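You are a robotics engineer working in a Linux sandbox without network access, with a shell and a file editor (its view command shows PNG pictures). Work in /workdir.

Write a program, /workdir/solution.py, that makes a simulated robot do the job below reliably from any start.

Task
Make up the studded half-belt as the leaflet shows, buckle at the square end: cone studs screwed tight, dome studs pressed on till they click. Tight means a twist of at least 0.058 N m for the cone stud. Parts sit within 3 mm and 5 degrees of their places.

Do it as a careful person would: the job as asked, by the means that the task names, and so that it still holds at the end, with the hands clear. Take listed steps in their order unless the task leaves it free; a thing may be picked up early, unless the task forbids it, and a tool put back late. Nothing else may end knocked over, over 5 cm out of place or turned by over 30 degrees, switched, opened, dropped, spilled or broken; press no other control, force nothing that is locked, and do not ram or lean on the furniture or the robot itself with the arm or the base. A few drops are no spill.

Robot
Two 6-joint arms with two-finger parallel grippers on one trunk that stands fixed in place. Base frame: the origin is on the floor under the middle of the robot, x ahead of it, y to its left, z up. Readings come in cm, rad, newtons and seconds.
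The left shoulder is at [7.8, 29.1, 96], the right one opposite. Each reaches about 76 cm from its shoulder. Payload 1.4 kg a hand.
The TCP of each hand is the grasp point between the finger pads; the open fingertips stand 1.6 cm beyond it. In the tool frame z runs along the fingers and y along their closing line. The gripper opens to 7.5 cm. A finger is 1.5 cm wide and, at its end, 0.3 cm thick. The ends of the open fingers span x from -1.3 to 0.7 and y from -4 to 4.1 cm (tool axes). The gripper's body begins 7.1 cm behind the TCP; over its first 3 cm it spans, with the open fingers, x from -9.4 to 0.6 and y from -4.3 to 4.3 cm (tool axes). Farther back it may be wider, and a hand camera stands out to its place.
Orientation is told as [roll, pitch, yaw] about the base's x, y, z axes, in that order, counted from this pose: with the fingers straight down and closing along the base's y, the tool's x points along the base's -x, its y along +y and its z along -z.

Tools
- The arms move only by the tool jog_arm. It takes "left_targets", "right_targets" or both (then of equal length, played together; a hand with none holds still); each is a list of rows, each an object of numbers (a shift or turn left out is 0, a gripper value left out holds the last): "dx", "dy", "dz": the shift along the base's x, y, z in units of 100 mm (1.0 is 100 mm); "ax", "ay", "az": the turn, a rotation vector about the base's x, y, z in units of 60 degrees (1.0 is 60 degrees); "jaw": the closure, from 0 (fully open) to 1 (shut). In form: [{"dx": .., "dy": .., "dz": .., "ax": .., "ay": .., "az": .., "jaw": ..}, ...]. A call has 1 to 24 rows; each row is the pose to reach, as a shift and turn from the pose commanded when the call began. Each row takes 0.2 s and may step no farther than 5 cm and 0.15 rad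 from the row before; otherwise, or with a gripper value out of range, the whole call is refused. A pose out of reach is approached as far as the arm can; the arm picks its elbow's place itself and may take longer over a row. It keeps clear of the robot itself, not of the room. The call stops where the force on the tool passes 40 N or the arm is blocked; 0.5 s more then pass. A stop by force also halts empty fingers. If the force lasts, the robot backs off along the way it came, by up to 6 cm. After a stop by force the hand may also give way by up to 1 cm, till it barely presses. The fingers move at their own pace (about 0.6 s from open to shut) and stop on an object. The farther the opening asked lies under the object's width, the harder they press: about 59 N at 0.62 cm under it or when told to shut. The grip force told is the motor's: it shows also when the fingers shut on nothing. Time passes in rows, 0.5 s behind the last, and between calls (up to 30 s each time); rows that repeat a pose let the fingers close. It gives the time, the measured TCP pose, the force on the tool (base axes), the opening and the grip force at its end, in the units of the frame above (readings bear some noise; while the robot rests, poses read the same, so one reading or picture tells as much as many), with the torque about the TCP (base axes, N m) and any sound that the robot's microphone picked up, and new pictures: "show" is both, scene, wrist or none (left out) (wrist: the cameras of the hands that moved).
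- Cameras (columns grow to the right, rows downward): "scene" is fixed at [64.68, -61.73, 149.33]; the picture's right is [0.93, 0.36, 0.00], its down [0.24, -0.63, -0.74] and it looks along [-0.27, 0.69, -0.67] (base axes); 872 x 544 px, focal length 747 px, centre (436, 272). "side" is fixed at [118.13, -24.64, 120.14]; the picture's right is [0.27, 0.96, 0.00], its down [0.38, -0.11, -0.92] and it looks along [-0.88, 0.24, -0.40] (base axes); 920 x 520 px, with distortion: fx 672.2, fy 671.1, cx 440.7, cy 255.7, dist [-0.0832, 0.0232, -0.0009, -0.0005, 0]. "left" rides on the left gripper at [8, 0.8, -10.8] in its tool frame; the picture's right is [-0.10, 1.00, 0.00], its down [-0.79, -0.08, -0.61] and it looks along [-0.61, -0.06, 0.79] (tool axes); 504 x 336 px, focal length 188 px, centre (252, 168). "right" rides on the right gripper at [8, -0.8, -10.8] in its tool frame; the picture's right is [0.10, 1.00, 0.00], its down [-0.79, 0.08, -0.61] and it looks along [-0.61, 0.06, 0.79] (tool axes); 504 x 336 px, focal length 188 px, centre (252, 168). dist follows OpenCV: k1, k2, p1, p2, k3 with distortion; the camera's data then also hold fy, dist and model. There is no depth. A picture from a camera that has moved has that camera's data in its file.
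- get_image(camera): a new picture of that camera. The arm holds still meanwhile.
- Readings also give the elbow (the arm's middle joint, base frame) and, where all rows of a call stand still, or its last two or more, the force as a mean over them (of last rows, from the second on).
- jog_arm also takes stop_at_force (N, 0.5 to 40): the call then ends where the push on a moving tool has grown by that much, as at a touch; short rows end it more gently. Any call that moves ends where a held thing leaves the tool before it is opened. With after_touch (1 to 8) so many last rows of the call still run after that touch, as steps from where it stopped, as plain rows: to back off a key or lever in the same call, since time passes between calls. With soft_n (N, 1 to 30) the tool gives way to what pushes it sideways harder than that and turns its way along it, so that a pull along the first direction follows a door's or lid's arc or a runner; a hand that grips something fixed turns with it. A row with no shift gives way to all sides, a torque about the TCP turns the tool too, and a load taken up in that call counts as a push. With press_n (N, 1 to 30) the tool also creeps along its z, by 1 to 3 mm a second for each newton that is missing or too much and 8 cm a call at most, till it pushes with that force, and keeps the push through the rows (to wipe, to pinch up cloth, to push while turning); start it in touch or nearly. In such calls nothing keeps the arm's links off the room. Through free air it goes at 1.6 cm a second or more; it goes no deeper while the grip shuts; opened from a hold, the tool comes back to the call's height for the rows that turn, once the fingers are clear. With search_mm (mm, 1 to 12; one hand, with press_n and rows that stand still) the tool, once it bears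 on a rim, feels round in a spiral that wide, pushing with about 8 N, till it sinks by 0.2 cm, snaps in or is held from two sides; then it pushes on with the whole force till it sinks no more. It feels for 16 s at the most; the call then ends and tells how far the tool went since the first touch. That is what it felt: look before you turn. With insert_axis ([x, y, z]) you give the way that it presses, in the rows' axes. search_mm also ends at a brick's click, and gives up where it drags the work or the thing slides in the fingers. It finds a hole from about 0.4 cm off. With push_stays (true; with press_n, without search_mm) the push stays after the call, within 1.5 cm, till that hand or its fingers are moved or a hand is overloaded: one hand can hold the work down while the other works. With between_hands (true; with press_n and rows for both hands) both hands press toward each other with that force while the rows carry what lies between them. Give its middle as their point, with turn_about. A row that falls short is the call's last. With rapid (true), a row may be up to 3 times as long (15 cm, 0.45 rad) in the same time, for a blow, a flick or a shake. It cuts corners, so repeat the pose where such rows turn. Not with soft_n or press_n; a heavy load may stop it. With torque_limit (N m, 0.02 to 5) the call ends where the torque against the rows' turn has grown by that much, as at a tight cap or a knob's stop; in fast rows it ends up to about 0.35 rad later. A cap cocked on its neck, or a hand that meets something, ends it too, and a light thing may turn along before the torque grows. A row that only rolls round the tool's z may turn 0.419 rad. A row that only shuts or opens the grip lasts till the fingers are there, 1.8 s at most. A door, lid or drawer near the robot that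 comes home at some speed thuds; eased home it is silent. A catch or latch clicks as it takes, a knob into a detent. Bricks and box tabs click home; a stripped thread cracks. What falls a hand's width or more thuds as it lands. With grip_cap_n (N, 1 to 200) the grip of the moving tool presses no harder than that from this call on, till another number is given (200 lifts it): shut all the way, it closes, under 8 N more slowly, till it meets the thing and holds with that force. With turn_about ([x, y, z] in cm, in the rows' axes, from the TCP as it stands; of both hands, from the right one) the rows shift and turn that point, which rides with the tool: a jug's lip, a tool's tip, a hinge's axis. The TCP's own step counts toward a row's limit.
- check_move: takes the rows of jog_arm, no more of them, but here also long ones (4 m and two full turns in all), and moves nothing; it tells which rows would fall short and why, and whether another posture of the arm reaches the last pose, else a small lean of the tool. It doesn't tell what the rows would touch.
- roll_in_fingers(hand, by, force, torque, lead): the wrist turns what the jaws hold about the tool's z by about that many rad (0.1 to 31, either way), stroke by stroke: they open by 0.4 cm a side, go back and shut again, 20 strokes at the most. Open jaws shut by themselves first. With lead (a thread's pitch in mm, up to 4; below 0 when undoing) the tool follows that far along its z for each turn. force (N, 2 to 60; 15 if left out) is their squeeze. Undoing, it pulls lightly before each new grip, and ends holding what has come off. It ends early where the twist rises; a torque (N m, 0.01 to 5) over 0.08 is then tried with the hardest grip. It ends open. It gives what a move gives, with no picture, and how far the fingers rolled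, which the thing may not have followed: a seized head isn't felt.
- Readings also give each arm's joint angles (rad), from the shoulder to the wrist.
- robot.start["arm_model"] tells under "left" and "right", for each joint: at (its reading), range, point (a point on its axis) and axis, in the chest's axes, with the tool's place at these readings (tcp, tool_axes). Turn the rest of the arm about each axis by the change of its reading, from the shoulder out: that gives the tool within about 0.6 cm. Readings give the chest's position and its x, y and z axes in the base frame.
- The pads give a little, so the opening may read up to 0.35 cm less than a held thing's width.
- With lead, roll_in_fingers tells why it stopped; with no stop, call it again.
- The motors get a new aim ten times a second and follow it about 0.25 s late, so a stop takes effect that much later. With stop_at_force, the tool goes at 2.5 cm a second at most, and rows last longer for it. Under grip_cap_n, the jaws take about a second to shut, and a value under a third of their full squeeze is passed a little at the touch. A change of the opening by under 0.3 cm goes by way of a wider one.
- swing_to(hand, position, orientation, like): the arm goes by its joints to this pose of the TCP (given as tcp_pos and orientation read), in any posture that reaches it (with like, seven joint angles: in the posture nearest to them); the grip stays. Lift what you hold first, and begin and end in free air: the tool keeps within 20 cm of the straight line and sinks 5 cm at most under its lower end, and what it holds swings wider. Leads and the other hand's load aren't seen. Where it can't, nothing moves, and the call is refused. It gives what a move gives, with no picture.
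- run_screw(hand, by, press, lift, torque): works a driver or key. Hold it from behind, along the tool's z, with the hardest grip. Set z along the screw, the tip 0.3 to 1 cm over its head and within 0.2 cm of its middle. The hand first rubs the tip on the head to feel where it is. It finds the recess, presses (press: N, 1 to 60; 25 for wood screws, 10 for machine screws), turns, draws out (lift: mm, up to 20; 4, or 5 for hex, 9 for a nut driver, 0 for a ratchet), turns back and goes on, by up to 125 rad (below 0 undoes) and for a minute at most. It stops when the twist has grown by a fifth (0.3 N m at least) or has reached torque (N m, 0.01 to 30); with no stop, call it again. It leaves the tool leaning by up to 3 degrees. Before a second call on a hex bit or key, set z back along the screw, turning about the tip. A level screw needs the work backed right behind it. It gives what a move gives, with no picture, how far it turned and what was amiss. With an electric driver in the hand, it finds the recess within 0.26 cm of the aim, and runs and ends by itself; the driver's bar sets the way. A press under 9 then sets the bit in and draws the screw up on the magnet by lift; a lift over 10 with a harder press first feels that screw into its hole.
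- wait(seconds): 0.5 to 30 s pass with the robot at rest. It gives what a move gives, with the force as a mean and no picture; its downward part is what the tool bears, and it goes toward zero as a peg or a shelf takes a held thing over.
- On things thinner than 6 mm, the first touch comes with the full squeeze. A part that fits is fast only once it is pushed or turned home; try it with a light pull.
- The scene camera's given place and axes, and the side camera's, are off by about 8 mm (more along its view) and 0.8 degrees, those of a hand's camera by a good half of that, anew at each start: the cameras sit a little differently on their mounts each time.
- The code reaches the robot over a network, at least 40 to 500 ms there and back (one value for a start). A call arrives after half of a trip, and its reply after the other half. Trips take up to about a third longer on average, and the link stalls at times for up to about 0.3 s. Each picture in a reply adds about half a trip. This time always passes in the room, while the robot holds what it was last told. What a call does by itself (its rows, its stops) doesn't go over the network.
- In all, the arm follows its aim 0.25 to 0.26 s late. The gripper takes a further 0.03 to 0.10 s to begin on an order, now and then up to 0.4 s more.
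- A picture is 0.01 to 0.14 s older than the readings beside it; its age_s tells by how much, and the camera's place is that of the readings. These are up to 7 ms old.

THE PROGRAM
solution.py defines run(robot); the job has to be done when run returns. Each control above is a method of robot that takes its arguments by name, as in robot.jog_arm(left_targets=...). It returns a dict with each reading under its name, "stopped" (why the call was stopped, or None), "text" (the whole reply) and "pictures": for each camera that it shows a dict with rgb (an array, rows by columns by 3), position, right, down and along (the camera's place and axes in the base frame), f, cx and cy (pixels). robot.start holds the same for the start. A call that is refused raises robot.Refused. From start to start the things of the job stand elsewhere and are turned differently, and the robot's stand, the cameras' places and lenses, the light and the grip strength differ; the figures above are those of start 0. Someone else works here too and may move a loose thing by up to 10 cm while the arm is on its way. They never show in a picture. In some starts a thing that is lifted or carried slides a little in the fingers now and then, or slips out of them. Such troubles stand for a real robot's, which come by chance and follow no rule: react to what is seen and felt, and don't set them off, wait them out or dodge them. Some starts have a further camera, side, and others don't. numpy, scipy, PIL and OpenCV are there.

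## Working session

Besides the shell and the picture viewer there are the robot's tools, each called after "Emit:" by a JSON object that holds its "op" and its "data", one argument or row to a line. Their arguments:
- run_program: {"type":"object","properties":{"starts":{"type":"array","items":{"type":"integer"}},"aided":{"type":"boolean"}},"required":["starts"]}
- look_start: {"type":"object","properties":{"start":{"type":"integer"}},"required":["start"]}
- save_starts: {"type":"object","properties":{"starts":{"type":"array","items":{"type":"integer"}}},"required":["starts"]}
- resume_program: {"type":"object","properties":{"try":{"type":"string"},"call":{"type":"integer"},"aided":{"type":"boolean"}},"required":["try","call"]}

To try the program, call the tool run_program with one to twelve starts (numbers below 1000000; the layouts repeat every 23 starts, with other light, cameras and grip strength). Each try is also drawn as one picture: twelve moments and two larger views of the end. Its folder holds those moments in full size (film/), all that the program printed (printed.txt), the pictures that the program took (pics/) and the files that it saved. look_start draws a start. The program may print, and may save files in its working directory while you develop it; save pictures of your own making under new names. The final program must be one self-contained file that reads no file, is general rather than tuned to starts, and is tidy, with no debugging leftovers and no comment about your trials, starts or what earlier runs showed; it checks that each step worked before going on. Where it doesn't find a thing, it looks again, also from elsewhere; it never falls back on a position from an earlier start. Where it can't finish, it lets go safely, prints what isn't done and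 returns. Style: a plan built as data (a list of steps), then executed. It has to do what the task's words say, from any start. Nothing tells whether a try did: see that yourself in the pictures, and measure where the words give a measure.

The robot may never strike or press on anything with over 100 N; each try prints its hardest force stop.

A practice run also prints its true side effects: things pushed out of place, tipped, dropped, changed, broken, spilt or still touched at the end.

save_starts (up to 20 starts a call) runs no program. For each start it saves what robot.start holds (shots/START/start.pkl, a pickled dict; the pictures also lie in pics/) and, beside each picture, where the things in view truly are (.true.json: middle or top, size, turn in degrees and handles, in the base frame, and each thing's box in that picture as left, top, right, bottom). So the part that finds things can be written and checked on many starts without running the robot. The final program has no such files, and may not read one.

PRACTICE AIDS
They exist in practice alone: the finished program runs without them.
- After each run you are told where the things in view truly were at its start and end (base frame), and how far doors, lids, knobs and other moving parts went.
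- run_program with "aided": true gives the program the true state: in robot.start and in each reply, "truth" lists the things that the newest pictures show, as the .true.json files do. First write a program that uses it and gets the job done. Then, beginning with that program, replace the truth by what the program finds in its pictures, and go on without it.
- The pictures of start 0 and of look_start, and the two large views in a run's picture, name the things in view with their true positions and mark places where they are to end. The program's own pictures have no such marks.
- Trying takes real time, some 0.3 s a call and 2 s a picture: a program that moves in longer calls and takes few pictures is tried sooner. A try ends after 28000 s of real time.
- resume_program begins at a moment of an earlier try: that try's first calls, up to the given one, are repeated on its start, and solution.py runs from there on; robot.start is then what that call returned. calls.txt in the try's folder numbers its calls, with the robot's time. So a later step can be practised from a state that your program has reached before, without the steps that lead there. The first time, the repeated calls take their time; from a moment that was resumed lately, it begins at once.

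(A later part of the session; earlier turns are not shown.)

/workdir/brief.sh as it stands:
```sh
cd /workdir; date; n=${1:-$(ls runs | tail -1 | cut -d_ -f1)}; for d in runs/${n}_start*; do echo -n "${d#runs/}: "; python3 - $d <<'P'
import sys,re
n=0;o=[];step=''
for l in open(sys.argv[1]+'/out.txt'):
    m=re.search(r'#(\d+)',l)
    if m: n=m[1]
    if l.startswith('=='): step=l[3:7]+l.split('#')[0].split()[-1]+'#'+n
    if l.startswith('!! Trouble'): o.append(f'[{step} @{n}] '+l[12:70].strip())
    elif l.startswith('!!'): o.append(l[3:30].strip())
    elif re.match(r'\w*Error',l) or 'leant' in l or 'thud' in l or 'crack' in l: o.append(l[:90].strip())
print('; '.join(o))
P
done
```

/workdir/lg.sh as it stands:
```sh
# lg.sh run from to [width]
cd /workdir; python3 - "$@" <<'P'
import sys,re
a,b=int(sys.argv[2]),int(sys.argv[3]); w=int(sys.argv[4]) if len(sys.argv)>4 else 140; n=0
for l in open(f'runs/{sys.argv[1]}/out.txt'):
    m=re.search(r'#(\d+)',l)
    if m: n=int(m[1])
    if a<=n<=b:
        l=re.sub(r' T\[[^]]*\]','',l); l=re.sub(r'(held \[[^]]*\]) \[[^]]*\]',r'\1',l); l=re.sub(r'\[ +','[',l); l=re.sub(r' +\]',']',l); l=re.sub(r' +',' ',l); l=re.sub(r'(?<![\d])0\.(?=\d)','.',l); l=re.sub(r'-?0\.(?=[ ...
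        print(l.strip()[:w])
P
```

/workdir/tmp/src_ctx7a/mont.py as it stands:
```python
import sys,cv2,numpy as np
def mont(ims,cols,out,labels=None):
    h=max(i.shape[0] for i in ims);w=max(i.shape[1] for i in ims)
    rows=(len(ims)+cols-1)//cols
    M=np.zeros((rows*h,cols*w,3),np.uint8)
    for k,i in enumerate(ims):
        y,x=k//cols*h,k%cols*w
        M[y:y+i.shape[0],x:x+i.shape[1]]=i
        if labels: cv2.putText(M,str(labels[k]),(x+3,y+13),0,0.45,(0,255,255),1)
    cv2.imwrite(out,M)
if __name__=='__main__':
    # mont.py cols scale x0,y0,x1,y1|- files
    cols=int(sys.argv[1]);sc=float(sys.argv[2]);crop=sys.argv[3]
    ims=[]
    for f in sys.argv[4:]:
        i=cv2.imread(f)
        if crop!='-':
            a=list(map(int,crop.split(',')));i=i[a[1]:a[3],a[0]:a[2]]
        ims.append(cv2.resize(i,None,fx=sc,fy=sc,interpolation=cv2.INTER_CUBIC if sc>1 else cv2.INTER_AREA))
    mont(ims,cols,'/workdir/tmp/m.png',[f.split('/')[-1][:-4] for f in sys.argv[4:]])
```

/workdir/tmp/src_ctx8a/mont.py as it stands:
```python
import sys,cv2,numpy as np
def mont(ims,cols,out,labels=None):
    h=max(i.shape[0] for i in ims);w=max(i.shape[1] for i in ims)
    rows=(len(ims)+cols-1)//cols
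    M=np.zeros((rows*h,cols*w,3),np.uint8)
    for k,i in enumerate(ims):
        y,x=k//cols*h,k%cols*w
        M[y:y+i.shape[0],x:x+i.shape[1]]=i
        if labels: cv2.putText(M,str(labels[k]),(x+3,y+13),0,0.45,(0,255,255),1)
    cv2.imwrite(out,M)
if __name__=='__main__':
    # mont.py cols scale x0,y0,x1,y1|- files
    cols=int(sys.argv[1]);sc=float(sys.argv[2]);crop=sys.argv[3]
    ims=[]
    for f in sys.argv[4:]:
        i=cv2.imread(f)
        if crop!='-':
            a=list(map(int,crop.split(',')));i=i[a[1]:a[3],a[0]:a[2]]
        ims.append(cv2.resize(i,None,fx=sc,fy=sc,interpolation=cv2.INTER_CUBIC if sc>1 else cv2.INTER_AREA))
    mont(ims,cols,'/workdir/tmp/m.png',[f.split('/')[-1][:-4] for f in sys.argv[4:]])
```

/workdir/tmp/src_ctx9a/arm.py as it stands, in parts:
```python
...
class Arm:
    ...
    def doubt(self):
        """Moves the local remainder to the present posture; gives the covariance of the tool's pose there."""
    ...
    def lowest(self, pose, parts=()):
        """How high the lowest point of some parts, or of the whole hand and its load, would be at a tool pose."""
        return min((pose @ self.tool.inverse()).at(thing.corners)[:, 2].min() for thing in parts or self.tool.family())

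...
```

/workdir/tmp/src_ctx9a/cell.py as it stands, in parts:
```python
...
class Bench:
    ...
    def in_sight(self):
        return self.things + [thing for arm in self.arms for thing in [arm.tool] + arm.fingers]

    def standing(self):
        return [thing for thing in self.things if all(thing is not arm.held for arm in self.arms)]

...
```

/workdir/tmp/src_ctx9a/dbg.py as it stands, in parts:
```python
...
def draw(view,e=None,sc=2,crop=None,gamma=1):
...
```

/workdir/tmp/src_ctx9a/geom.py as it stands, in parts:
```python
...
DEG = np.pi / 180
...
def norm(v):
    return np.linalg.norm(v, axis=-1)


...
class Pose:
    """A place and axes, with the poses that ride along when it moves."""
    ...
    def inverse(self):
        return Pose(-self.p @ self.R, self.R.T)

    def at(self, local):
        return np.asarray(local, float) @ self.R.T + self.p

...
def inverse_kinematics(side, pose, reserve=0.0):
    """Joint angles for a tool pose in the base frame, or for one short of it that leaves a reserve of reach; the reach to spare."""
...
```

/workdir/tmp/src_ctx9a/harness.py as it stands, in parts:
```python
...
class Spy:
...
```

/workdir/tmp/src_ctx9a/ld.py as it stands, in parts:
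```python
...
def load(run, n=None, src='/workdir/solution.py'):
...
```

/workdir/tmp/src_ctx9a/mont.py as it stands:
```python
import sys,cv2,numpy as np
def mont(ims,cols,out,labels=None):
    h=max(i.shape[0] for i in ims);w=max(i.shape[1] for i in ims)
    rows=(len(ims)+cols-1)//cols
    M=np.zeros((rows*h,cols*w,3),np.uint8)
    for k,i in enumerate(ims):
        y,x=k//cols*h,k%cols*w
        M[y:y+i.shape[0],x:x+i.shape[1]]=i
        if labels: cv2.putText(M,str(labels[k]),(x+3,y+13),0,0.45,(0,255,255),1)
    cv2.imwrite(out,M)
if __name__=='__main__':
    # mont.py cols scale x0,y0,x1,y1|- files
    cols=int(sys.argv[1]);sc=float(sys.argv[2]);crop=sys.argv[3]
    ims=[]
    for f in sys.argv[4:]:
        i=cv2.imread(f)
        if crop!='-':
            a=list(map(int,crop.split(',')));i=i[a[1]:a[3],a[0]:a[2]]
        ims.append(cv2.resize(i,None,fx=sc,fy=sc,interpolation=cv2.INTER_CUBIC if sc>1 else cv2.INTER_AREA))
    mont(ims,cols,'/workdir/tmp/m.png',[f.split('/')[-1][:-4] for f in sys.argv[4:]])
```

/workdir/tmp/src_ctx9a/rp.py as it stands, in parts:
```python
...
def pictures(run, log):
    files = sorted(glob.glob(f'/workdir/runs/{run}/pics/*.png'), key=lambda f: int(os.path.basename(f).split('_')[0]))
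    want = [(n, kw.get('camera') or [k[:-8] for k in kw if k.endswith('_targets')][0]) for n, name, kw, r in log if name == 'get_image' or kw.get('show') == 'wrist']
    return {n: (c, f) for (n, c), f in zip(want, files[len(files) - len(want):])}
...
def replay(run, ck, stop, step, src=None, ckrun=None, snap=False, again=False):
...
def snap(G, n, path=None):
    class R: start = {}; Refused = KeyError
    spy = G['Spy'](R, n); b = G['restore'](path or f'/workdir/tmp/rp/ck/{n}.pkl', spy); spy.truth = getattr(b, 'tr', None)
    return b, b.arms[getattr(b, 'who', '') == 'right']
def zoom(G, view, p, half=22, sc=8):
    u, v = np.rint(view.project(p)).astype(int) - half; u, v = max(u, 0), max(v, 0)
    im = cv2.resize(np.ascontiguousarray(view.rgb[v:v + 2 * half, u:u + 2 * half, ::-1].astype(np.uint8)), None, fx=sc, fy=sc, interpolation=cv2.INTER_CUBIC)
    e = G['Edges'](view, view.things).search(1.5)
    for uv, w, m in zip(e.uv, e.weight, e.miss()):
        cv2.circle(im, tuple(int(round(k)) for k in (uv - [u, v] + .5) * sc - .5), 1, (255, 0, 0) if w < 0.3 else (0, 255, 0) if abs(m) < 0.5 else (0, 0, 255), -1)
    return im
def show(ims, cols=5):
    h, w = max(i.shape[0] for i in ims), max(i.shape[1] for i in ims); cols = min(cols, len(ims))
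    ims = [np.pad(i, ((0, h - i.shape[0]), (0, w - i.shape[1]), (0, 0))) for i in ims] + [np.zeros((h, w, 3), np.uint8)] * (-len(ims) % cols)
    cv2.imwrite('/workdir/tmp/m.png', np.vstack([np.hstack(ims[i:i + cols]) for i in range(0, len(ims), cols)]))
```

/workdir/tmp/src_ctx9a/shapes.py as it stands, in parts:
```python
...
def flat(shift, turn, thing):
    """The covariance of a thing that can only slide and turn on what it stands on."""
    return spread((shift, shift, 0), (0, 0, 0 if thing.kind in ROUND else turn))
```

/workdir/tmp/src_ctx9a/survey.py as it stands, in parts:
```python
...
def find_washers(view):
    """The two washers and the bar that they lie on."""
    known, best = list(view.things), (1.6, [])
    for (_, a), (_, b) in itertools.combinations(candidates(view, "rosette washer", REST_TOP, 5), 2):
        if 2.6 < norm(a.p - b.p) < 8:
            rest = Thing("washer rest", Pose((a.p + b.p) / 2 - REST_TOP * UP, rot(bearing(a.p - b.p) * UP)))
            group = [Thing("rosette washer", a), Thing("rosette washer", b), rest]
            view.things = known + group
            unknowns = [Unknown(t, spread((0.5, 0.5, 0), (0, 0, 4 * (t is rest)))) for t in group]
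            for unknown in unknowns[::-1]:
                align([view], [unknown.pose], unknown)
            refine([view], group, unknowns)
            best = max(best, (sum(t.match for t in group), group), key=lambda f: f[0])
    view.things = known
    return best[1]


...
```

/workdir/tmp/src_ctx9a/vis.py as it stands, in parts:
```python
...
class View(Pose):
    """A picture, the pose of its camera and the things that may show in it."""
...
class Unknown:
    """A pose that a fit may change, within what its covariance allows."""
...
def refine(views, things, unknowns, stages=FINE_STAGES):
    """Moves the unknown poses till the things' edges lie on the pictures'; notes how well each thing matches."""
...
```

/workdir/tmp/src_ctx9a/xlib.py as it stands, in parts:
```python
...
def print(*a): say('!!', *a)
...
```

View /workdir/tmp/m.png

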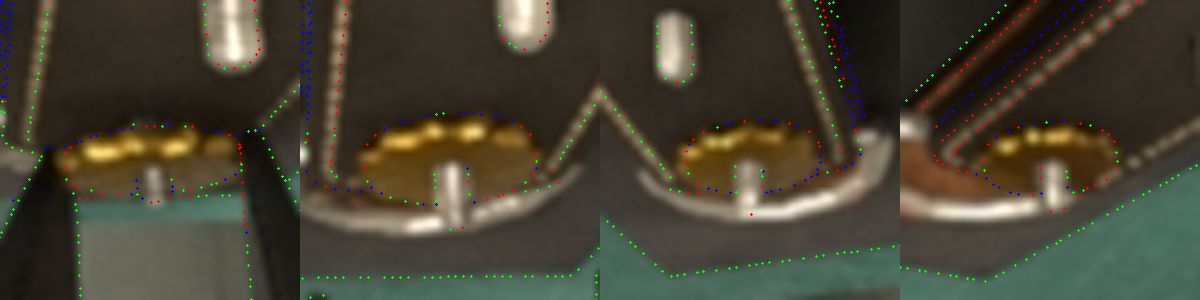

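```bash
cd /workdir; grep -E "^==|strokes|twist|seat" runs/051_start231/out.txt | sed -n '12,60p' | sed -E 's/ T\[[^]]*\]//; s/\[true-est.*//' | cut -c1-120; sh lg.sh 051_start231 446 487 150 | cut -c1-150
```

```text
== rosette washer 11.2 #143 t=347.4 real=458
    seat rosette washer 0.74 [-0.    0.    0.11] 0.0 strap [ 0.02  0.03 -0.  ] 0.11 
== cone stud 11.2 #161 t=385.7 real=514
    seat cone stud 0.97 [0. 0. 0.] 0.0 strap [ 0.06 -0.01  0.  ] -0.08 
   strokes right 100.0 pitch 46.0
    twist 0.11 False 0.18 0.07 #241 F[-7.  -3.2  3.1] w1.22 g50.6
    twist 0.11 False 0.35 0.09 #247 F[2.4 1.5 2.9] w1.22 g51.1
    twist 0.11 False 0.46 0.08 #253 F[-6.5 -4.1  1.9] w1.2 g51.2
    twist 0.11 False 0.46 0.08 #259 F[-7.3 -4.   3.7] w1.2 g50.2
    twist 0.11 False 0.29 0.08 #265 F[-7.3 -4.1  2.8] w1.2 g50.3
    twist 0.11 True 79.59 0.04 #271 F[-5.8 -1.3  0. ] w1.2 g50.7
    twist 0.08 True 22.11 -0.1 #273 F[-7.3 -0.8  0.4] w1.2 g50.9
    seat cone stud 0.9 [ 0. -0.  0.] 0.0 strap [0.87 0.4  0.  ] 0.67 
== cone stud 7.0 #275 t=713.5 real=1533
    seat cone stud 0.95 [-0. -0.  0.] 0.0 strap [0.78 0.45 0.  ] 0.22 
   strokes right 110.0 pitch 46.0
    twist 0.11 False 0.43 0.03 #351 F[-5.3 -4.6  3.7] w1.24 g51.0
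    twist 0.11 False 0.48 0.08 #357 F[6.2 3.3 2.5] w1.24 g51.4
    twist 0.11 True 12.06 -0.03 #363 F[3.5 2.4 1.6] w1.24 g51.1
    twist 0.08 True 21.21 -0.07 #365 F[5.1 2.4 2.8] w1.22 g50.9
    seat cone stud 0.98 [-0. -0.  0.] 0.0 strap [1.14 0.84 0.  ] 1.8 
== cone stud -7.0 #367 t=1004.7 real=2139
    seat cone stud 0.95 [-0.  0.  0.] 0.0 strap [1.09 0.77 0.  ] 2.12 
   strokes left 140.0 pitch 30.0
== cone stud -7.0 #439 t=None real=2420
== cone stud -7.0 #446 t=None real=2443
== cone stud -7.0 #496 t=None real=2537
== cone stud -7.0 #516 t=None real=2602
== cone stud -7.0 #536 t=None real=2660
== cone stud -7.0 #554 t=None real=2723
== cone stud -7.0 #446 t=None real=2443
#447 r [.04 .04 .03] .1 M.90
#448 r [.01 0 -.01] .1 M.98
examined [np.float64(.93)] [-6.11 -19.87 0] .0 [[-.01 .14 0] foot .0 tilt 0 yaw -115.0]
take Grip left cost .2 pitch 22 roll 0 at [0 0 .75] from [-6.11 -19.87 0] to [-5.98 .6 2.88] spare 4.1 3.6
#451 l [.04 .1 .12] .4 M.81 rosette washer:.0 cone stud:.2 cone stud:.3
#453 l [-.01 .02 .04] .1 M.83 rosette washer:.1 cone stud:.2
got #455 F[-1.2 2.4 -1.5] w1.28 g22.0
#456 l [.05 -.07 -.08] .2 M.83 held [0 0 0] m=.84 [[-.08 -.04 .16] foot 3.7 tilt 0 yaw -84.0] rosette washer:.1
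#460 l [.09 .06 .05] .3 M.82 held [0 0 0] m=.78 [[-.09 0 .11] foot 3.0 tilt 0 yaw -84.0] rosette washer:.0
#463 l [-.09 -.05 -.04] .3 M.82 held [0 0 0] m=.81 [[-.08 .04 .14] foot 3.1 tilt 0 yaw -84.0] rosette washer:.1
#468 l [.04 -.09 .02] .2 M.80 held [0 0 0] m=.66 [[-.04 .01 .07] foot 1.9 tilt 0 yaw -84.0] rosette washer:.1
sunk .68 ahead .05 [0 -.06 .1] [0 -.06 .1] #468 F[-.4 .4 1.3] w1.28 g22.0
#470 l [-.03 -.01 -.16] .2 M.82 held [0 0 0] m=.81 [[-.03 .01 .1] foot 2.8 tilt 0 yaw -84.0] rosette washer:.0
hooked .87 1.1 .47
#472 l [0 .06 .12] .2 M.84 held [0 0 0] m=.87 [[-.08 0 .16] foot 4.0 tilt 0 yaw -84.0] rosette washer:.1
#474 l [.01 .03 .01] .2 M.83 held [0 0 0] m=.72 [[-.06 -.06 .13] foot 2.9 tilt 0 yaw -84.0] rosette washer:.0
#478 l [.02 -.04 .04] .0 M.81 held [0 0 0] m=.66 [[-.08 -.05 .16] foot 1.9 tilt 0 yaw -85.0] rosette washer:.0
sunk .67 ahead -.06 [.06 0 .11] [.06 0 .11] #478 F[-1.6 1. 1.] w1.28 g22.1
#480 l [-.02 .02 -.18] .0 M.87 held [0 0 0] m=.83 [[-.09 .02 .16] foot 3.0 tilt 0 yaw -85.0]
hooked 1.1 2.51 .44
#482 l [.05 .02 .14] .1 M.92 held [0 0 0] m=.92 [[-.08 .02 .14] foot 4.1 tilt 0 yaw -85.0]
#485 l [.13 -.03 .08] .2 M.65 held [0 0 0] m=.77 [[-.08 -.06 .16] foot 3.1 tilt 0 yaw -85.0] backing strap:.0 rosette washer:.1
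!! Trouble: the backing strap is not where it should be
#486 l [-.04 .17 -.02] .5 M.81 held [0 0 0] m=.92 [[-.07 .08 .07] foot 2.0 tilt 2 yaw -116.0] rosette washer:.2 cone stud:.3 cone stud:.2
```

```bash
cd /workdir; sh lg.sh 051_start231 386 446 150 | cut -c1-150 | awk 'NR%3==0 || /Trouble|#|exam/' | tail -42
```

```text
#387 r [0 .01 .08] .1 M.95 held [0 0 0] m=.81 [[0 -.29 .18] foot 3.0 tilt 5 yaw -33.0]
#392 r [.06 .05 .14] .2 M.95 held [0 0 0] m=.72 [[.01 -.2 .27] foot 2.5 tilt 4 yaw -33.0]
sunk .18 ahead .47 [.04 .07 .6] [.04 .07 .6] #392 F[1.5 -.4 8.8] w1.24 g25.0
#394 r [-.08 -.07 -.2] .2 M.96 held [0 0 0] m=.74 [[0 -.21 .17] foot 2.9 tilt 5 yaw -33.0]
#395 r [0 0 -.04] .0 M.96 held [0 0 0] m=.75 [[-.01 -.27 .19] foot 3.3 tilt 4 yaw -33.0]
#397 r [.06 -.01 .04] .1 M.95 held [0 0 0] m=.70 [[.03 -.06 .14] foot 3.8 tilt 5 yaw -33.0]
#400 r [-.05 .03 .07] .1 M.96 held [0 0 0] m=.78 [[-.03 -.07 .06] foot 2.9 tilt 5 yaw -33.0]
#406 r [-.04 .03 .12] .2 M.95 held [0 0 0] m=.80 [[-.02 -.15 .07] foot 2.2 tilt 0 yaw -34.0]
sunk .38 ahead .57 [0 .1 .4] [0 .1 .4] #406 F[5.2 3.3 8.8] w1.24 g24.8
#408 r [.01 -.05 -.23] .3 M.95 held [0 0 0] m=.71 [[.05 -.09 .06] foot 2.5 tilt 1 yaw -34.0]
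#415 r [0 .02 -.01] .1 M.93
seat cone stud .95 [0 0 0] .0 strap [1.09 .77 0] 2.12 [[-.01 .05 0] foot 2.2 tilt 0 yaw -34.0]
#418 l [.04 .06 .08] .2 M.93
#421 l [.03 -.02 .05] .1 M.92
#423 l [.05 .02 .02] .1 M.90
#426 l [-.32 -.07 -.13] .6 M.82
back [.02 -.01 -.08] fwd [.67 -.16 .78] 4.34 1.26 7.4 [.95 .76] 1.99
back [.11 .66 .17]!! Trouble: something holds the hand off its way
== cone stud -7.0 #439 t=None real=2420
#441 l [.07 .03 0] .1 M.72 rosette washer:.1 cone stud:.2
#444 r [.12 0 .08] .1 M.79 rosette washer:.0 rosette washer:.2 cone stud:.1 cone stud:.2
examined [np.float64(.08), np.float64(.01)] [-6.05 .44 1.94] .0 [[-1.92 .05 .16] foot 2.1 tilt 0 yaw 4.0]
!! Trouble: the cone stud is not where it should be
== cone stud -7.0 #446 t=None real=2443
```

```bash
cd /workdir; sh lg.sh 051_start231 416 439 170 | cut -c1-170; cd src; cat tr.py; python tr.py 051_start231 423 444 "face strap" | cut -c1-150; python mont.py 3 0.42 - ../runs/051_start231/v/{426l,436l,441l,444r}.jpg ../runs/051_start231/v/44[02]*.jpg 2>&1 | tail -1; ls ../runs/051_start231/v | grep -E "^4[234]" | tr '\n' ' '
```

```text
#418 l [.04 .06 .08] .2 M.93
#421 l [.03 -.02 .05] .1 M.92
#423 l [.05 .02 .02] .1 M.90
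back [.09 -.1 .02] fwd [.66 .34 .44] 5.51 1.26 6.7 [1.1 .72] 2.04
#426 l [-.32 -.07 -.13] .6 M.82
back [-.26 -.18 -.12] fwd [.63 .28 .42] 5.12 1.26 6.1 [.95 .76] 1.99
back [-.05 .03 -.1] fwd [.74 .02 .56] 4.73 1.26 5.4 [.95 .76] 1.99
back [.02 -.01 -.08] fwd [.67 -.16 .78] 4.34 1.26 7.4 [.95 .76] 1.99
back [-.1 .07 .15] fwd [-.33 -.05 .66] 3.95 1.24 1.8 [.95 .76] 1.99
back [.11 .66 .17]!! Trouble: something holds the hand off its way
== cone stud -7.0 #439 t=None real=2420
import pickle,sys
log=pickle.load(open(f'/workdir/runs/{sys.argv[1]}/log.pkl','rb'))[0]; a,b=int(sys.argv[2]),int(sys.argv[3]); last=None
for n,name,kw,r in log:
    if a<=n<=b and r.get('truth') and (name=='get_image' or kw.get('show')=='wrist'):
        s=' '.join(f"{x['name'][:4]}{x['centre']}y{x['yaw']:.0f}t{x['tilt']}".replace(', ',' ') for x in r['truth'] if any(k in x['name'] for k in sys.argv[4:]))
        if s!=last: print(n,s)
        last=s
423 face[57.8 -5.2 75.6]y-43t0
426 face[57.8 -5.1 75.6]y-43t0
439 face[56.3 -3.8 75.6]y-44t0

421l.jpg 423l.jpg 426l.jpg 441l.jpg 444r.jpg 447r.jpg 448r.jpg 
```

```bash
cd /workdir/src; cat cmd.py | head -20; python cmd.py 051_start231 left 421 436 | cut -c1-200; python mont.py 2 0.5 - ../runs/051_start231/v/{423l,426l,441l,444r}.jpg
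```

```text
import sys; sys.path.insert(0,'/workdir/src')
from geom import *
import pickle
np.set_printoptions(precision=3, suppress=True, linewidth=200)
run,name,a,b=sys.argv[1],sys.argv[2],int(sys.argv[3]),int(sys.argv[4]); side=1 if name=='left' else -1
log,looks=pickle.load(open(f'/workdir/runs/{run}/log.pkl','rb'))
def rp(r): return Pose(r[name+'_tcp_pos'],Rotation.from_euler('xyz',r[name+'_orientation']).as_matrix()@DOWN)
cmd=None
for n,nm,kw,r in log:
    if nm!='jog_arm': continue
    if name+'_targets' not in kw:
        if cmd is None: cmd=rp(r)
        continue
    if cmd is None: cmd=rp(r); continue
    w=kw[name+'_targets'][-1]
    cmd=Pose(cmd.p+10*np.array([w['dx'],w['dy'],w['dz']]),rot(np.array([w['ax'],w['ay'],w['az']])*np.pi/3)@cmd.R)
    if r['stopped']: cmd=rp(r)
    if a<=n<=b: print(n,(cmd-rp(r)),inverse_kinematics(side,cmd)[0],inverse_kinematics(side,cmd)[0]-np.delete(r[name+'_joint angles'],2), r[name+'_wrist_force'])
422 [-0.1    0.065 -0.779  0.004  0.021 -0.003] [0.603 0.896 1.399 0.213 1.543 0.001] [-0.003  0.022 -0.016  0.012 -0.009  0.001] [-4.5, 2.8, 1.2]
424 [-0.196  0.28  -0.795 -0.009  0.011  0.003] [0.692 1.16  0.846 0.875 2.042 1.275] [-0.006 -0.006  0.041 -0.031 -0.016  0.001] [-6.8, 6.5, 2.0]
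425 [-1.116  0.542 -1.69   0.048  0.046 -0.003] [ 0.517  1.185  0.808  0.913  1.061 -1.272] [ 0.006  0.031 -0.012  0.044  0.019 -0.001] [-6.8, 5.6, 6.7]
426 [-0.082  0.214 -0.788 -0.009  0.011  0.005] [0.692 1.157 0.851 0.873 2.045 1.278] [-0.006  0.     0.027 -0.024 -0.014  0.002] [-5.6, 5.2, 1.0]
427 [-1.412  0.643 -1.716  0.049  0.057 -0.   ] [ 0.519  1.185  0.806  0.93   1.064 -1.275] [ 0.006  0.028 -0.004  0.047  0.015  0.003] [-5.4, 4.4, 6.1]
428 [-0.115  0.166 -0.677 -0.011  0.008 -0.001] [0.691 1.156 0.849 0.865 2.048 1.278] [-0.004 -0.008  0.039 -0.034 -0.015 -0.003] [-0.4, 0.3, -1.0]
429 [-1.637  1.015 -1.768  0.064  0.069  0.007] [ 0.52   1.181  0.807  0.946  1.063 -1.273] [0.005 0.024 0.001 0.063 0.023 0.006] [-5.1, 3.2, 5.4]
430 [-0.127  0.215 -0.63  -0.014  0.008  0.002] [0.691 1.153 0.854 0.86  2.048 1.276] [-0.007 -0.011  0.046 -0.037 -0.017  0.   ] [-6.8, 7.0, 0.6]
431 [-1.735  1.362 -1.911  0.081  0.068  0.008] [ 0.52   1.179  0.807  0.964  1.068 -1.268] [0.005 0.02  0.015 0.062 0.04  0.006] [-5.1, 2.1, 7.4]
432 [-0.1    0.081 -0.815 -0.016  0.012 -0.   ] [0.69  1.149 0.86  0.856 2.047 1.277] [-0.006 -0.001  0.033 -0.034 -0.021 -0.001] [2.9, -3.9, -0.1]
433 [-1.264  0.864 -1.326  0.056  0.053  0.006] [ 0.519  1.169  0.808  0.98   1.078 -1.269] [ 0.004  0.024 -0.009  0.055  0.026  0.007] [-5.9, 1.5, 1.8]
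434 [-0.647 -0.281 -0.944 -0.035  0.038 -0.007] [0.69  1.153 0.854 0.858 2.044 1.277] [-0.005 -0.002  0.034 -0.022 -0.052  0.003] [-6.3, 7.4, 0.3]
435 [-0.31   0.548 -1.025  0.04   0.012  0.005] [ 0.519  1.172  0.804  0.977  1.076 -1.268] [0.002 0.015 0.001 0.01  0.031 0.004] [-8.3, 4.0, 1.2]
436 [-0.04   0.288 -0.575  0.029  0.001  0.003] [ 0.519  1.172  0.804  0.977  1.076 -1.268] [ 0.004  0.015 -0.015  0.014  0.027  0.003] [3.7, -2.6, -0.9]
```

View /workdir/tmp/m.png

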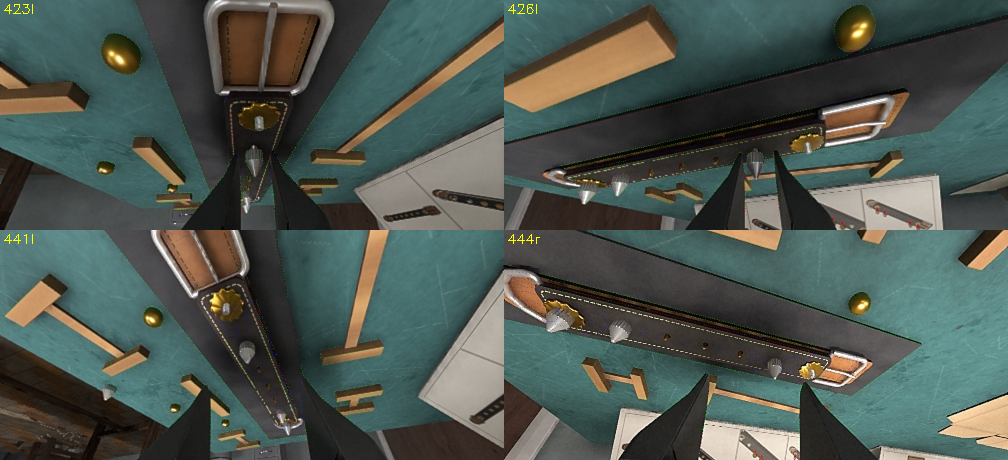

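```bash
cd /workdir; sed -i "s/if l.startswith('!! Trouble'): o.append(f'\[{step} @{n}\] '+l\[12:70\].strip())/if '!! Trouble' in l: o.append(f'[{step} @{n}] '+l.split('!! Trouble:')[1][:58].strip())/" brief.sh; grep -c "holds the hand" runs/051*/out.txt | tr '\n' ' '; sh lg.sh 051_start240 222 244 120; sh lg.sh 051_start240 362 379 120; sh lg.sh 051_start240 31 42 120;  sh lg.sh 051_start240 621 634 120
```

```text
runs/051_start231/out.txt:1 runs/051_start232/out.txt:0 runs/051_start234/out.txt:0 runs/051_start236/out.txt:0 runs/051_start239/out.txt:0 runs/051_start240/out.txt:2 runs/051_start241/out.txt:0 runs/051_start242/out.txt:0 runs/051_start245/out.txt:0 runs/051_start250/out.txt:0 runs/051_start251/out.txt:0 runs/051_start252/out.txt:2 #227 r [.07 -.03 -.02] .2 M.89
seat cone stud .97 [0 0 0] .0 strap [.08 -.05 0] -.44 [[-.06 -.03 .01] foot 2.5 tilt 0 yaw -67.0]
strokes right 145.0 pitch 34.0
#228 r [.07 .07 .07] .1 M.85
#230 r [0 .03 0] .1 M.81
back [.07 .29 .04] fwd [.07 .04 -.05] 5.5 1.26 .8 [.08 -.05] -.33
#233 r [-.27 -.45 -.31] .9 M.88
back [-.18 -.51 -.3] fwd [.05 -.3 -.23] 5.1 1.3 7.1 [.01 -.07] -.13
back [-.1 -.08 -.19] fwd [.17 .18 -.01] 4.7 1.28 6.0 [.01 -.07] -.13
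back [-.03 -.06 -.09] fwd [.04 .11 0] 4.29 1.24 4.3 [.01 -.07] -.13
back [.02 -.03 .05] fwd [.03 .2 .22] 3.89 1.22 3.0 [.01 -.07] -.13
back [.05 -.02 -.05] fwd [-.01 .18 .12] 3.49 1.26 5.3 [.01 -.07] -.13
#243 r [-.15 -.16 -.14] .4 M.91
back [-.2 -.49 -.14] fwd [-.02 -.08 .18] 3.08 1.28 5.8 [.04 .17] .52
back [.04 .74 .67] fwd [-.23 -.35 .4] 2.68 1.28 -.2 [.04 .17] .52
!! Trouble: something holds the hand off its way
#368 r [.1 -.29 -.23] .5 M.85
back [.17 -.25 -.22] fwd [0 -.19 -.22] 3.08 1.24 4.0 [1.01 .98] -.04
back [-.02 -.01 -.05] fwd [.12 -.02 -.03] 2.68 1.24 3.2 [1.01 .98] -.04
back [0 -.22 -.09] fwd [.28 .52 .05] 2.28 1.26 4.4 [1.01 .98] -.04
back [.15 .59 .17] fwd [.19 .27 .29] 1.87 1.28 4.7 [1.01 .98] -.04
back [.02 .09 .07] fwd [.02 .14 .09] 1.47 1.28 2.8 [1.01 .98] -.04
#378 r [-.12 -.08 -.21] .3 M.86
back [-.24 -.55 -.34] fwd [-.07 -.05 -.19] 1.07 1.24 6.8 [1.11 1.2] 1.08
!! Trouble: something holds the hand off its way
#31 l [.01 -.02 -.07] .0 M.87
seat buckle tab .87 [0 0 0] .0 strap [.01 0 0] -.01 [[-.24 -.02 .02] foot .8 tilt 0 yaw -45.0]
== filler strip .0 #31 t=75.5 real=77
take Grip left cost 10.1 pitch 46 roll 11 at [-4.1 0 .6] from [16.5 11.08 1.17] to [.01 0 1.93] spare 1.5 7.3
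#32 l [-.71 -.18 -.09] .4 M.90
#36 l [-.27 -.28 -.04] .2 M.78
#38 l [-.27 -.16 -.03] .0 M.79
#41 l [-.65 -.27 0] .0 M.79
!! Trouble: the fingers did not get to the filler strip
#621 l [-.03 -.09 -.14] .1 M.96
seat dome stud .85 [0 0 0] .0 strap [1.53 1.51 0] .48 [[-.07 .02 .07] foot 1.8 tilt 0 yaw -28.0]
== dome stud -3.4 #621 t=1424.4 real=2795
take Grip left cost .0 pitch 10 roll 0 at [0 0 .63] from [-4.87 -18.56 0] to [-1.87 1.48 2.88] spare 7.9 4.8
#622 l [-.16 .21 .24] .7 M.84
#624 l [-.13 -.04 .24] .5 M.86
#629 l [0 -.05 .23] .4 M.85
#633 l [.17 -.02 .34] .4 M.83
!! Trouble: the fingers did not get to the dome stud
```

```bash
cd /workdir/src; cat > ../tmp/a3.py <<'E'
import sys; sys.path.insert(0,'/workdir/src')
from rp import *
np.set_printoptions(precision=2,suppress=True,linewidth=200)
for d in sorted(glob.glob(f'/workdir/runs/{sys.argv[1]}_start*')):
    run=os.path.basename(d); log,looks=pickle.load(open(d+'/log.pkl','rb')); P=pictures(run,log); L={e[0]:e for e in log}
    A=[]
    for l in looks:
        if l[0] in P and l[0]>10:
            age=json.load(open(P[l[0]][1][:-3]+'json')).get('age_s'); A.append([age,np.linalg.norm(l[6]-l[4]),L[l[0]][2].get('rapid',False),l[1]=='left',l[0]])
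    A=np.array(A,float)
    print(run,'age',np.percentile(A[:,0],[0,50,100]),*[f"{'RL'[s]}: age {A[A[:,3]==s,0].mean():.2f} slow {A[(A[:,2]==0)&(A[:,3]==s),1].mean():.2f} rapid {A[(A[:,2]==1)&(A[:,3]==s),1].mean():.2f}" for s in(0,1)], 'corr',np.corrcoef(A[:,0],A[:,1])[0,1].round(2))
    if run.endswith('240'): print(A[np.isin(A[:,4],[32,36,38,41,233,243,368,378,622,624,629,633])][:,0])
E
python ../tmp/a3.py 051 2>&1 | grep -v -i -E "warn|ret ="
```

```text
  print(run,'age',np.percentile(A[:,0],[0,50,100]),*[f"{'RL'[s]}: age {A[A[:,3]==s,0].mean():.2f} slow {A[(A[:,2]==0)&(A[:,3]==s),1].mean():.2f} rapid {A[(A[:,2]==1)&(A[:,3]==s),1].mean():.2f}" for s in(0,1)], 'corr',np.corrcoef(A[:,0],A[:,1])[0,1].round(2))
051_start231 age [0.01 0.03 0.05] R: age 0.03 slow 0.10 rapid 0.05 L: age 0.03 slow 0.18 rapid 0.35 corr -0.12
051_start232 age [0.01 0.03 0.05] R: age 0.03 slow 0.11 rapid 0.09 L: age 0.03 slow 0.11 rapid 0.06 corr 0.04
051_start234 age [0.01 0.03 0.05] R: age nan slow nan rapid nan L: age 0.03 slow 0.09 rapid 0.06 corr 0.06
051_start236 age [0.1  0.12 0.13] R: age 0.12 slow 0.20 rapid 0.17 L: age 0.11 slow 0.10 rapid 0.06 corr 0.09
051_start239 age [0.02 0.03 0.05] R: age 0.03 slow 0.11 rapid 0.07 L: age 0.03 slow 0.10 rapid 0.10 corr -0.02
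051_start240 age [0.01 0.03 0.05] R: age 0.03 slow 0.12 rapid 0.13 L: age 0.03 slow 0.17 rapid 0.08 corr 0.03
[0.01 0.02 0.03 0.05 0.04 0.04 0.02 0.02 0.02 0.02 0.04 0.04]
051_start241 age [0.01 0.03 0.05] R: age 0.03 slow 0.10 rapid 0.18 L: age 0.03 slow 0.10 rapid 0.06 corr 0.13
051_start242 age [0.11 0.13 0.14] R: age 0.13 slow 0.09 rapid 0.11 L: age 0.12 slow 0.19 rapid 0.11 corr -0.16
051_start245 age [0.02 0.04 0.06] R: age 0.04 slow 0.13 rapid 0.08 L: age 0.03 slow 0.10 rapid 0.07 corr 0.04
051_start250 age [0.02 0.04 0.06] R: age 0.04 slow 0.12 rapid 0.06 L: age 0.04 slow 0.08 rapid 0.07 corr -0.08
051_start251 age [0.02 0.03 0.05] R: age 0.04 slow 0.12 rapid 0.06 L: age 0.03 slow 0.11 rapid 0.07 corr 0.07
051_start252 age [0.01 0.03 0.05] R: age nan slow nan rapid nan L: age 0.03 slow 0.14 rapid 0.10 corr -0.02
```

```bash
cd /workdir/src; cat > dq.py <<'E'
import sys; sys.path.insert(0,'/workdir/src')
from geom import *
import pickle
np.set_printoptions(precision=2,suppress=True,linewidth=200)
log,looks=pickle.load(open(f'/workdir/runs/{sys.argv[1]}/log.pkl','rb')); L={e[0]:e for e in log}
R=[tuple(map(int,a.split('-'))) for a in sys.argv[2:]]
for l in looks:
    if any(r[0]<=l[0]<=r[-1] for r in R):
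        s=1 if l[1]=='left' else -1; base=Pose(l[9],l[10]).inverse()
        a,b=(inverse_kinematics(s,base@Pose(l[i],l[i+1]))[0] for i in(4,6))
        print(l[0],l[1][0],'q',l[2],'dq',((b-a)/DEG).round(1),'true-read',((b-l[2])/DEG).round(1),'F',L[l[0]][3].get(l[1]+'_wrist_force'))
E
python dq.py 051_start240 32-41 228-243 355-378 621-633; python dq.py 051_start231 418-426
```

```text
32 l q [ 0.3   1.25  0.77  0.53  1.09 -0.79] dq [-0.1 -1.7  3.5 -1.4  0.1 -0.4] true-read [  1.   -7.1  17.7 -16.9   1.1   1.6] F [-10.1, 2.4, 1.0]
36 l q [ 0.31  1.36  0.66  0.54  1.07 -0.79] dq [ 0.1 -1.   2.3 -1.4 -0.1  0.1] true-read [  1.   -9.   22.1 -19.5   1.    1.7] F None
38 l q [ 0.31  1.39  0.59  0.58  1.08 -0.79] dq [ 0.  -0.8  1.8 -0.9  0.   0. ] true-read [  1.  -10.7  25.6 -21.3   1.    1.7] F None
41 l q [ 0.31  1.43  0.5   0.62  1.08 -0.79] dq [-0.  -1.9  4.  -2.  -0.  -0.1] true-read [  1.  -14.1  32.5 -24.7   0.9   1.6] F None
228 r q [ 0.55  0.8   1.45  0.22  1.57 -0.04] dq [-0.1  0.  -0.2  0.1 -0.   0. ] true-read [-2.7  4.1 -2.2  2.2 -1.9  0.1] F [-4.0, -3.1, 0.8]
230 r q [ 0.55  0.85  1.48  0.15  1.57 -0.04] dq [-0.  0. -0. -0. -0. -0.] true-read [-2.7  4.3 -2.6  2.4 -2.   0.1] F None
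233 r q [ 0.44  1.23  0.68  1.05  1.   -1.4 ] dq [ 0.1 -1.1  2.9 -0.9 -0.1 -0. ] true-read [-2.3  7.3 -9.1  7.4 -1.1  0.1] F [-8.3, -3.1, 0.9]
243 r q [ 0.44  1.24  0.66  1.04  1.   -1.4 ] dq [ 0.1 -0.3  0.9 -0.3  0.   0.1] true-read [-2.2  7.2 -8.6  7.4 -1.1  0.2] F [-8.4, -3.4, 1.1]
355 r q [ 0.61  0.83  1.57  0.01  1.58 -0.04] dq [ 0.  -0.  -0.   0.   0.   0.1] true-read [-2.8  4.  -1.9  1.8 -2.1  0.1] F None
358 r q [ 0.48  1.24  0.7   1.02  0.93 -1.41] dq [ 0.1 -0.1  0.1  0.3 -0.  -0. ] true-read [-2.3  7.3 -9.7  7.9 -1.1 -0.1] F [-8.7, -3.2, -0.1]
368 r q [ 0.48  1.26  0.66  1.03  0.92 -1.41] dq [-0.2 -0.5  1.5 -0.5  0.  -0. ] true-read [-2.5  7.7 -9.9  8.3 -1.1 -0.1] F [-7.2, -3.1, 1.5]
378 r q [ 0.48  1.26  0.66  1.02  0.93 -1.4 ] dq [ 0.1  0.3 -0.2  0.2 -0.  -0.1] true-read [-2.4  7.9 -9.8  8.3 -1.1 -0.2] F [-8.7, -3.9, 1.3]
621 l q [ 0.5   1.04  0.99  0.99  1.57 -0.04] dq [ 0.1  0.1  0.1 -0.1 -0.   0. ] true-read [  1.8  -3.7  10.9 -13.1   0.5   2.7] F [0.8, -1.3, -2.1]
622 l q [0.91 0.77 1.54 0.76 1.58 0.1 ] dq [-0.5 -0.8  0.9 -0.3 -0.8 -0.6] true-read [ 2.4 -0.1  4.1 -9.9  0.2  3.3] F [-0.8, 1.0, 2.6]
624 l q [0.93 0.84 1.54 0.7  1.6  0.12] dq [-0.1 -0.5  0.3  0.2 -0.5  0.1] true-read [ 2.3 -0.2  3.9 -9.5 -0.3  3.3] F None
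629 l q [0.93 0.84 1.54 0.69 1.61 0.12] dq [-0.1 -0.5  0.3 -0.1 -0.3 -0. ] true-read [ 2.3 -0.7  4.2 -9.6 -0.6  3.3] F None
633 l q [0.93 0.85 1.54 0.69 1.61 0.12] dq [-0.  -0.5 -0.   0.1 -0.  -0.1] true-read [ 2.2 -1.2  4.1 -9.5 -0.6  3.2] F None
418 l q [0.61 0.82 1.38 0.28 1.56 0.01] dq [-0.  -0.1  0.1 -0.1  0.1 -0. ] true-read [-0.7  5.8 -8.4  9.8  0.9 -0.2] F [1.2, 0.2, 1.6]
421 l q [0.61 0.88 1.4  0.22 1.55 0.  ] dq [ 0.1  0.1 -0.3  0.3  0.1  0.1] true-read [-0.6  5.8 -8.9 10.3  1.  -0.1] F None
423 l q [0.61 0.87 1.42 0.2  1.55 0.  ] dq [-0.   0.  -0.1  0.  -0.1 -0.1] true-read [-0.7  5.8 -8.8 10.2  0.9 -0.2] F None
426 l q [0.7  1.16 0.83 0.9  2.06 1.28] dq [-0.  -0.7  1.6 -0.3 -0.1 -0. ] true-read [ -0.8  10.2 -17.8  14.8   0.7  -0.3] F [-5.6, 5.2, 1.0]
```

```bash
cd /workdir/src; python mont.py 2 0.7 - ../runs/051_start240/v/{032l,041l,624l,633l}.jpg; python cmd.py 051_start240 left 32 41 | cut -c1-150;  python cmd.py 051_start240 left 622 633 | cut -c1-160
```

```text
32 [ 0.198  0.186 -0.135 -0.007  0.001  0.003] [ 0.298  1.263  0.759  0.533  1.08  -0.793] [-0.006  0.008 -0.009 -0.001 -0.007  0.003] [-10.1, 2.4, 1.
33 [ 0.243  0.15  -0.024 -0.01  -0.001  0.006] [ 0.301  1.372  0.64   0.541  1.069 -0.791] [-0.006  0.011 -0.018  0.002 -0.008  0.005] [-3.4, 2.1, 2.2
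34 [ 0.286  0.326 -0.196 -0.005 -0.     0.008] [ 0.301  1.37   0.643  0.537  1.069 -0.789] [-0.008  0.014 -0.018 -0.001 -0.003  0.005] [-1.4, 0.3, 0.9
35 [ 0.251  0.317 -0.172 -0.002  0.001  0.01 ] [ 0.3    1.373  0.64   0.538  1.072 -0.79 ] [-0.005  0.013 -0.02   0.006  0.     0.004] [-1.8, 0.9, 1.3
37 [ 0.302  0.262 -0.148 -0.003 -0.001  0.011] [ 0.3    1.405  0.571  0.577  1.078 -0.788] [-0.005  0.012 -0.019  0.001 -0.001  0.006] [2.8, -1.1, 1.3
39 [ 0.242  0.366  0.054 -0.001  0.003  0.011] [ 0.3    1.442  0.494  0.614  1.08  -0.786] [-0.007  0.014 -0.031  0.017  0.001  0.006] [-6.4, 1.7, 0.9
40 [ 0.252  0.326 -0.049 -0.001 -0.001  0.01 ] [ 0.299  1.441  0.486  0.628  1.08  -0.787] [-0.006  0.013 -0.022  0.007  0.001  0.005] [2.2, -0.4, 0.6
622 [ 0.025 -0.115 -0.156  0.005 -0.004 -0.008] [0.914 0.779 1.535 0.759 1.584 0.1  ] [ 0.003  0.009 -0.008  0.003  0.004 -0.005] [-0.8, 1.0, 2.6]
623 [ 0.097 -0.054 -0.191 -0.001 -0.001 -0.001] [0.931 0.843 1.541 0.691 1.604 0.117] [-0.001  0.005 -0.004 -0.004 -0.    -0.003] [-0.3, 3.2, 5.1]
625 [ 0.099 -0.162 -0.39  -0.001 -0.004 -0.006] [0.931 0.851 1.538 0.683 1.609 0.118] [ 0.002  0.011 -0.003 -0.012  0.002 -0.004] [-0.7, 0.7, 10.0]
626 [ 0.119 -0.135 -0.615 -0.005 -0.004 -0.007] [0.931 0.856 1.538 0.675 1.609 0.116] [ 0.001  0.013  0.004 -0.023 -0.    -0.006] [2.8, -1.0, 14.0]
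627 [ 0.139 -0.107 -0.779 -0.004 -0.005 -0.008] [0.929 0.858 1.545 0.663 1.606 0.114] [-0.001  0.017  0.002 -0.025  0.    -0.008] [-2.6, 5.4, 14.9]
628 [ 0.17  -0.099 -0.905 -0.005 -0.007 -0.008] [0.929 0.862 1.546 0.659 1.607 0.113] [ 0.     0.019  0.005 -0.032  0.003 -0.009] [0.1, 3.2, 18.9]
630 [ 0.212 -0.126 -1.157 -0.006 -0.011 -0.007] [0.931 0.872 1.539 0.658 1.613 0.114] [ 0.001  0.024  0.007 -0.042  0.006 -0.006] [0.2, 1.7, 23.6]
631 [ 0.296 -0.179 -1.343 -0.005 -0.017 -0.005] [0.932 0.877 1.545 0.644 1.617 0.116] [ 0.002  0.029  0.007 -0.049  0.011 -0.004] [-0.4, 3.2, 29.6]
632 [ 0.441 -0.314 -1.362 -0.004 -0.023 -0.005] [0.933 0.882 1.543 0.638 1.623 0.118] [ 0.003  0.034 -0.002 -0.048  0.017 -0.002] [-1.1, 4.3, 28.7]
```

View /workdir/tmp/m.png

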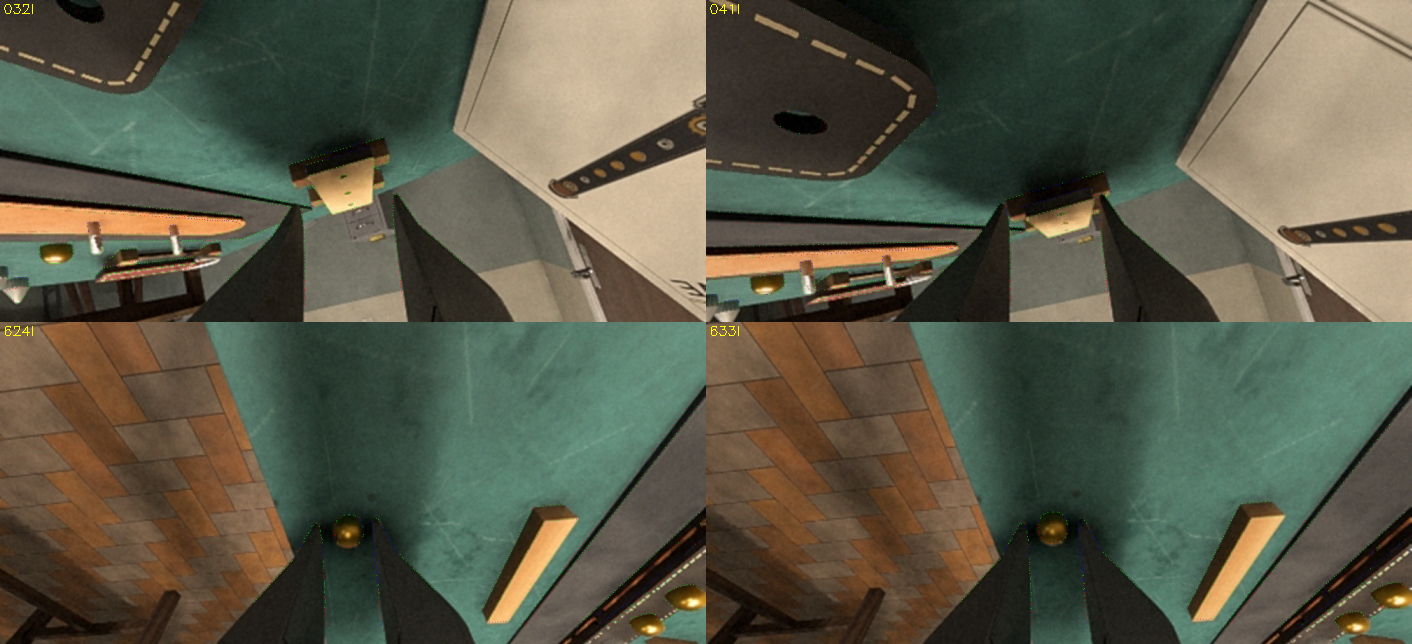

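```bash
cd /workdir/src; export OPENBLAS_NUM_THREADS=1; cat > /workdir/tmp/a1.py <<'E'
import sys; sys.path.insert(0,'/workdir/src')
from rp import *
G,b=replay('051_start240',621,633,12,snap=True)
globals().update({k:v for k,v in G.items() if not k.startswith('__') and k not in('print','show','pictures')})
ims=[]
for n in (622,624):
  for sub in ('all','norest','matonly','restfree'):
    b,arm=snap(G,n); W=Spy.W
    if sub=='all': print([(t.kind,t.p[:2],round(t.yaw/DEG,1),np.sqrt(np.diag(t.cov))[[0,1,5]]) for t in b.things if t.kind=='washer rest'], [(x['name'],W.at(x['centre'])[:2],x['yaw']) for x in b.robot.truth if x['name'] in('washer rest',) or 'mat' in x['name']])
    view=View(arm.reply['pictures'][arm.name],arm.camera,b.in_sight()); view.hidden[int(view.centre[1]+.27*view.f):]=1; arm.camera.riders=[view]
    st_=[t for t in b.standing() if not(sub=='norest' and 'rest' in t.kind) and not (sub=='matonly' and t.kind!='mat')]
    out=[arm.lowest(arm.tool)]
    for i in range(4):
        hand=Unknown(arm.tool,2*arm.doubt()); loose=[Unknown(t,t.cov+(flat(.5,3,t) if sub=='restfree' else 0)) for t in st_ if t.cov.any()]
        refine([view],st_,[hand]+loose); out.append(arm.lowest(arm.tool))
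    print(n,sub,np.array(out),np.sqrt(np.diag(hand.cov))[:3],[(t.kind[:6],t.shown,round(float(t.match),2)) for t in st_ if t.shown])
    if n==624 and sub in('all','norest'): ims.append(draw(view,3)[280:,1000:] if 0 else zoom(G,view,[t for t in b.things if t.kind=='washer rest'][0].p+[0,2,0],70,4))
show(ims)
E
python /workdir/tmp/a1.py 2>&1 | tail -14 | cut -c1-260
```

```text
Trouble the fingers did not get to the dome stud
[('washer rest', array([ 0.  , -8.31]), np.float64(179.9), array([0.03, 0.02, 0.  ]))] [('washer rest', array([-0.03, -8.3 ]), -45.0)]
Traceback (most recent call last):
  File "/workdir/tmp/a1.py", line 12, in <module>
    out=[arm.lowest(arm.tool)]
         ~~~~~~~~~~^^^^^^^^^^
  File "/workdir/runs/051_start240/solution.py", line 944, in lowest
    return min((pose @ self.tool.inverse()).at(thing.corners)[:, 2].min() for thing in parts or self.tool.family())
  File "/workdir/runs/051_start240/solution.py", line 944, in <genexpr>
    return min((pose @ self.tool.inverse()).at(thing.corners)[:, 2].min() for thing in parts or self.tool.family())
                                               ^^^^^^^^^^^^^
AttributeError: 'View' object has no attribute 'corners'
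```

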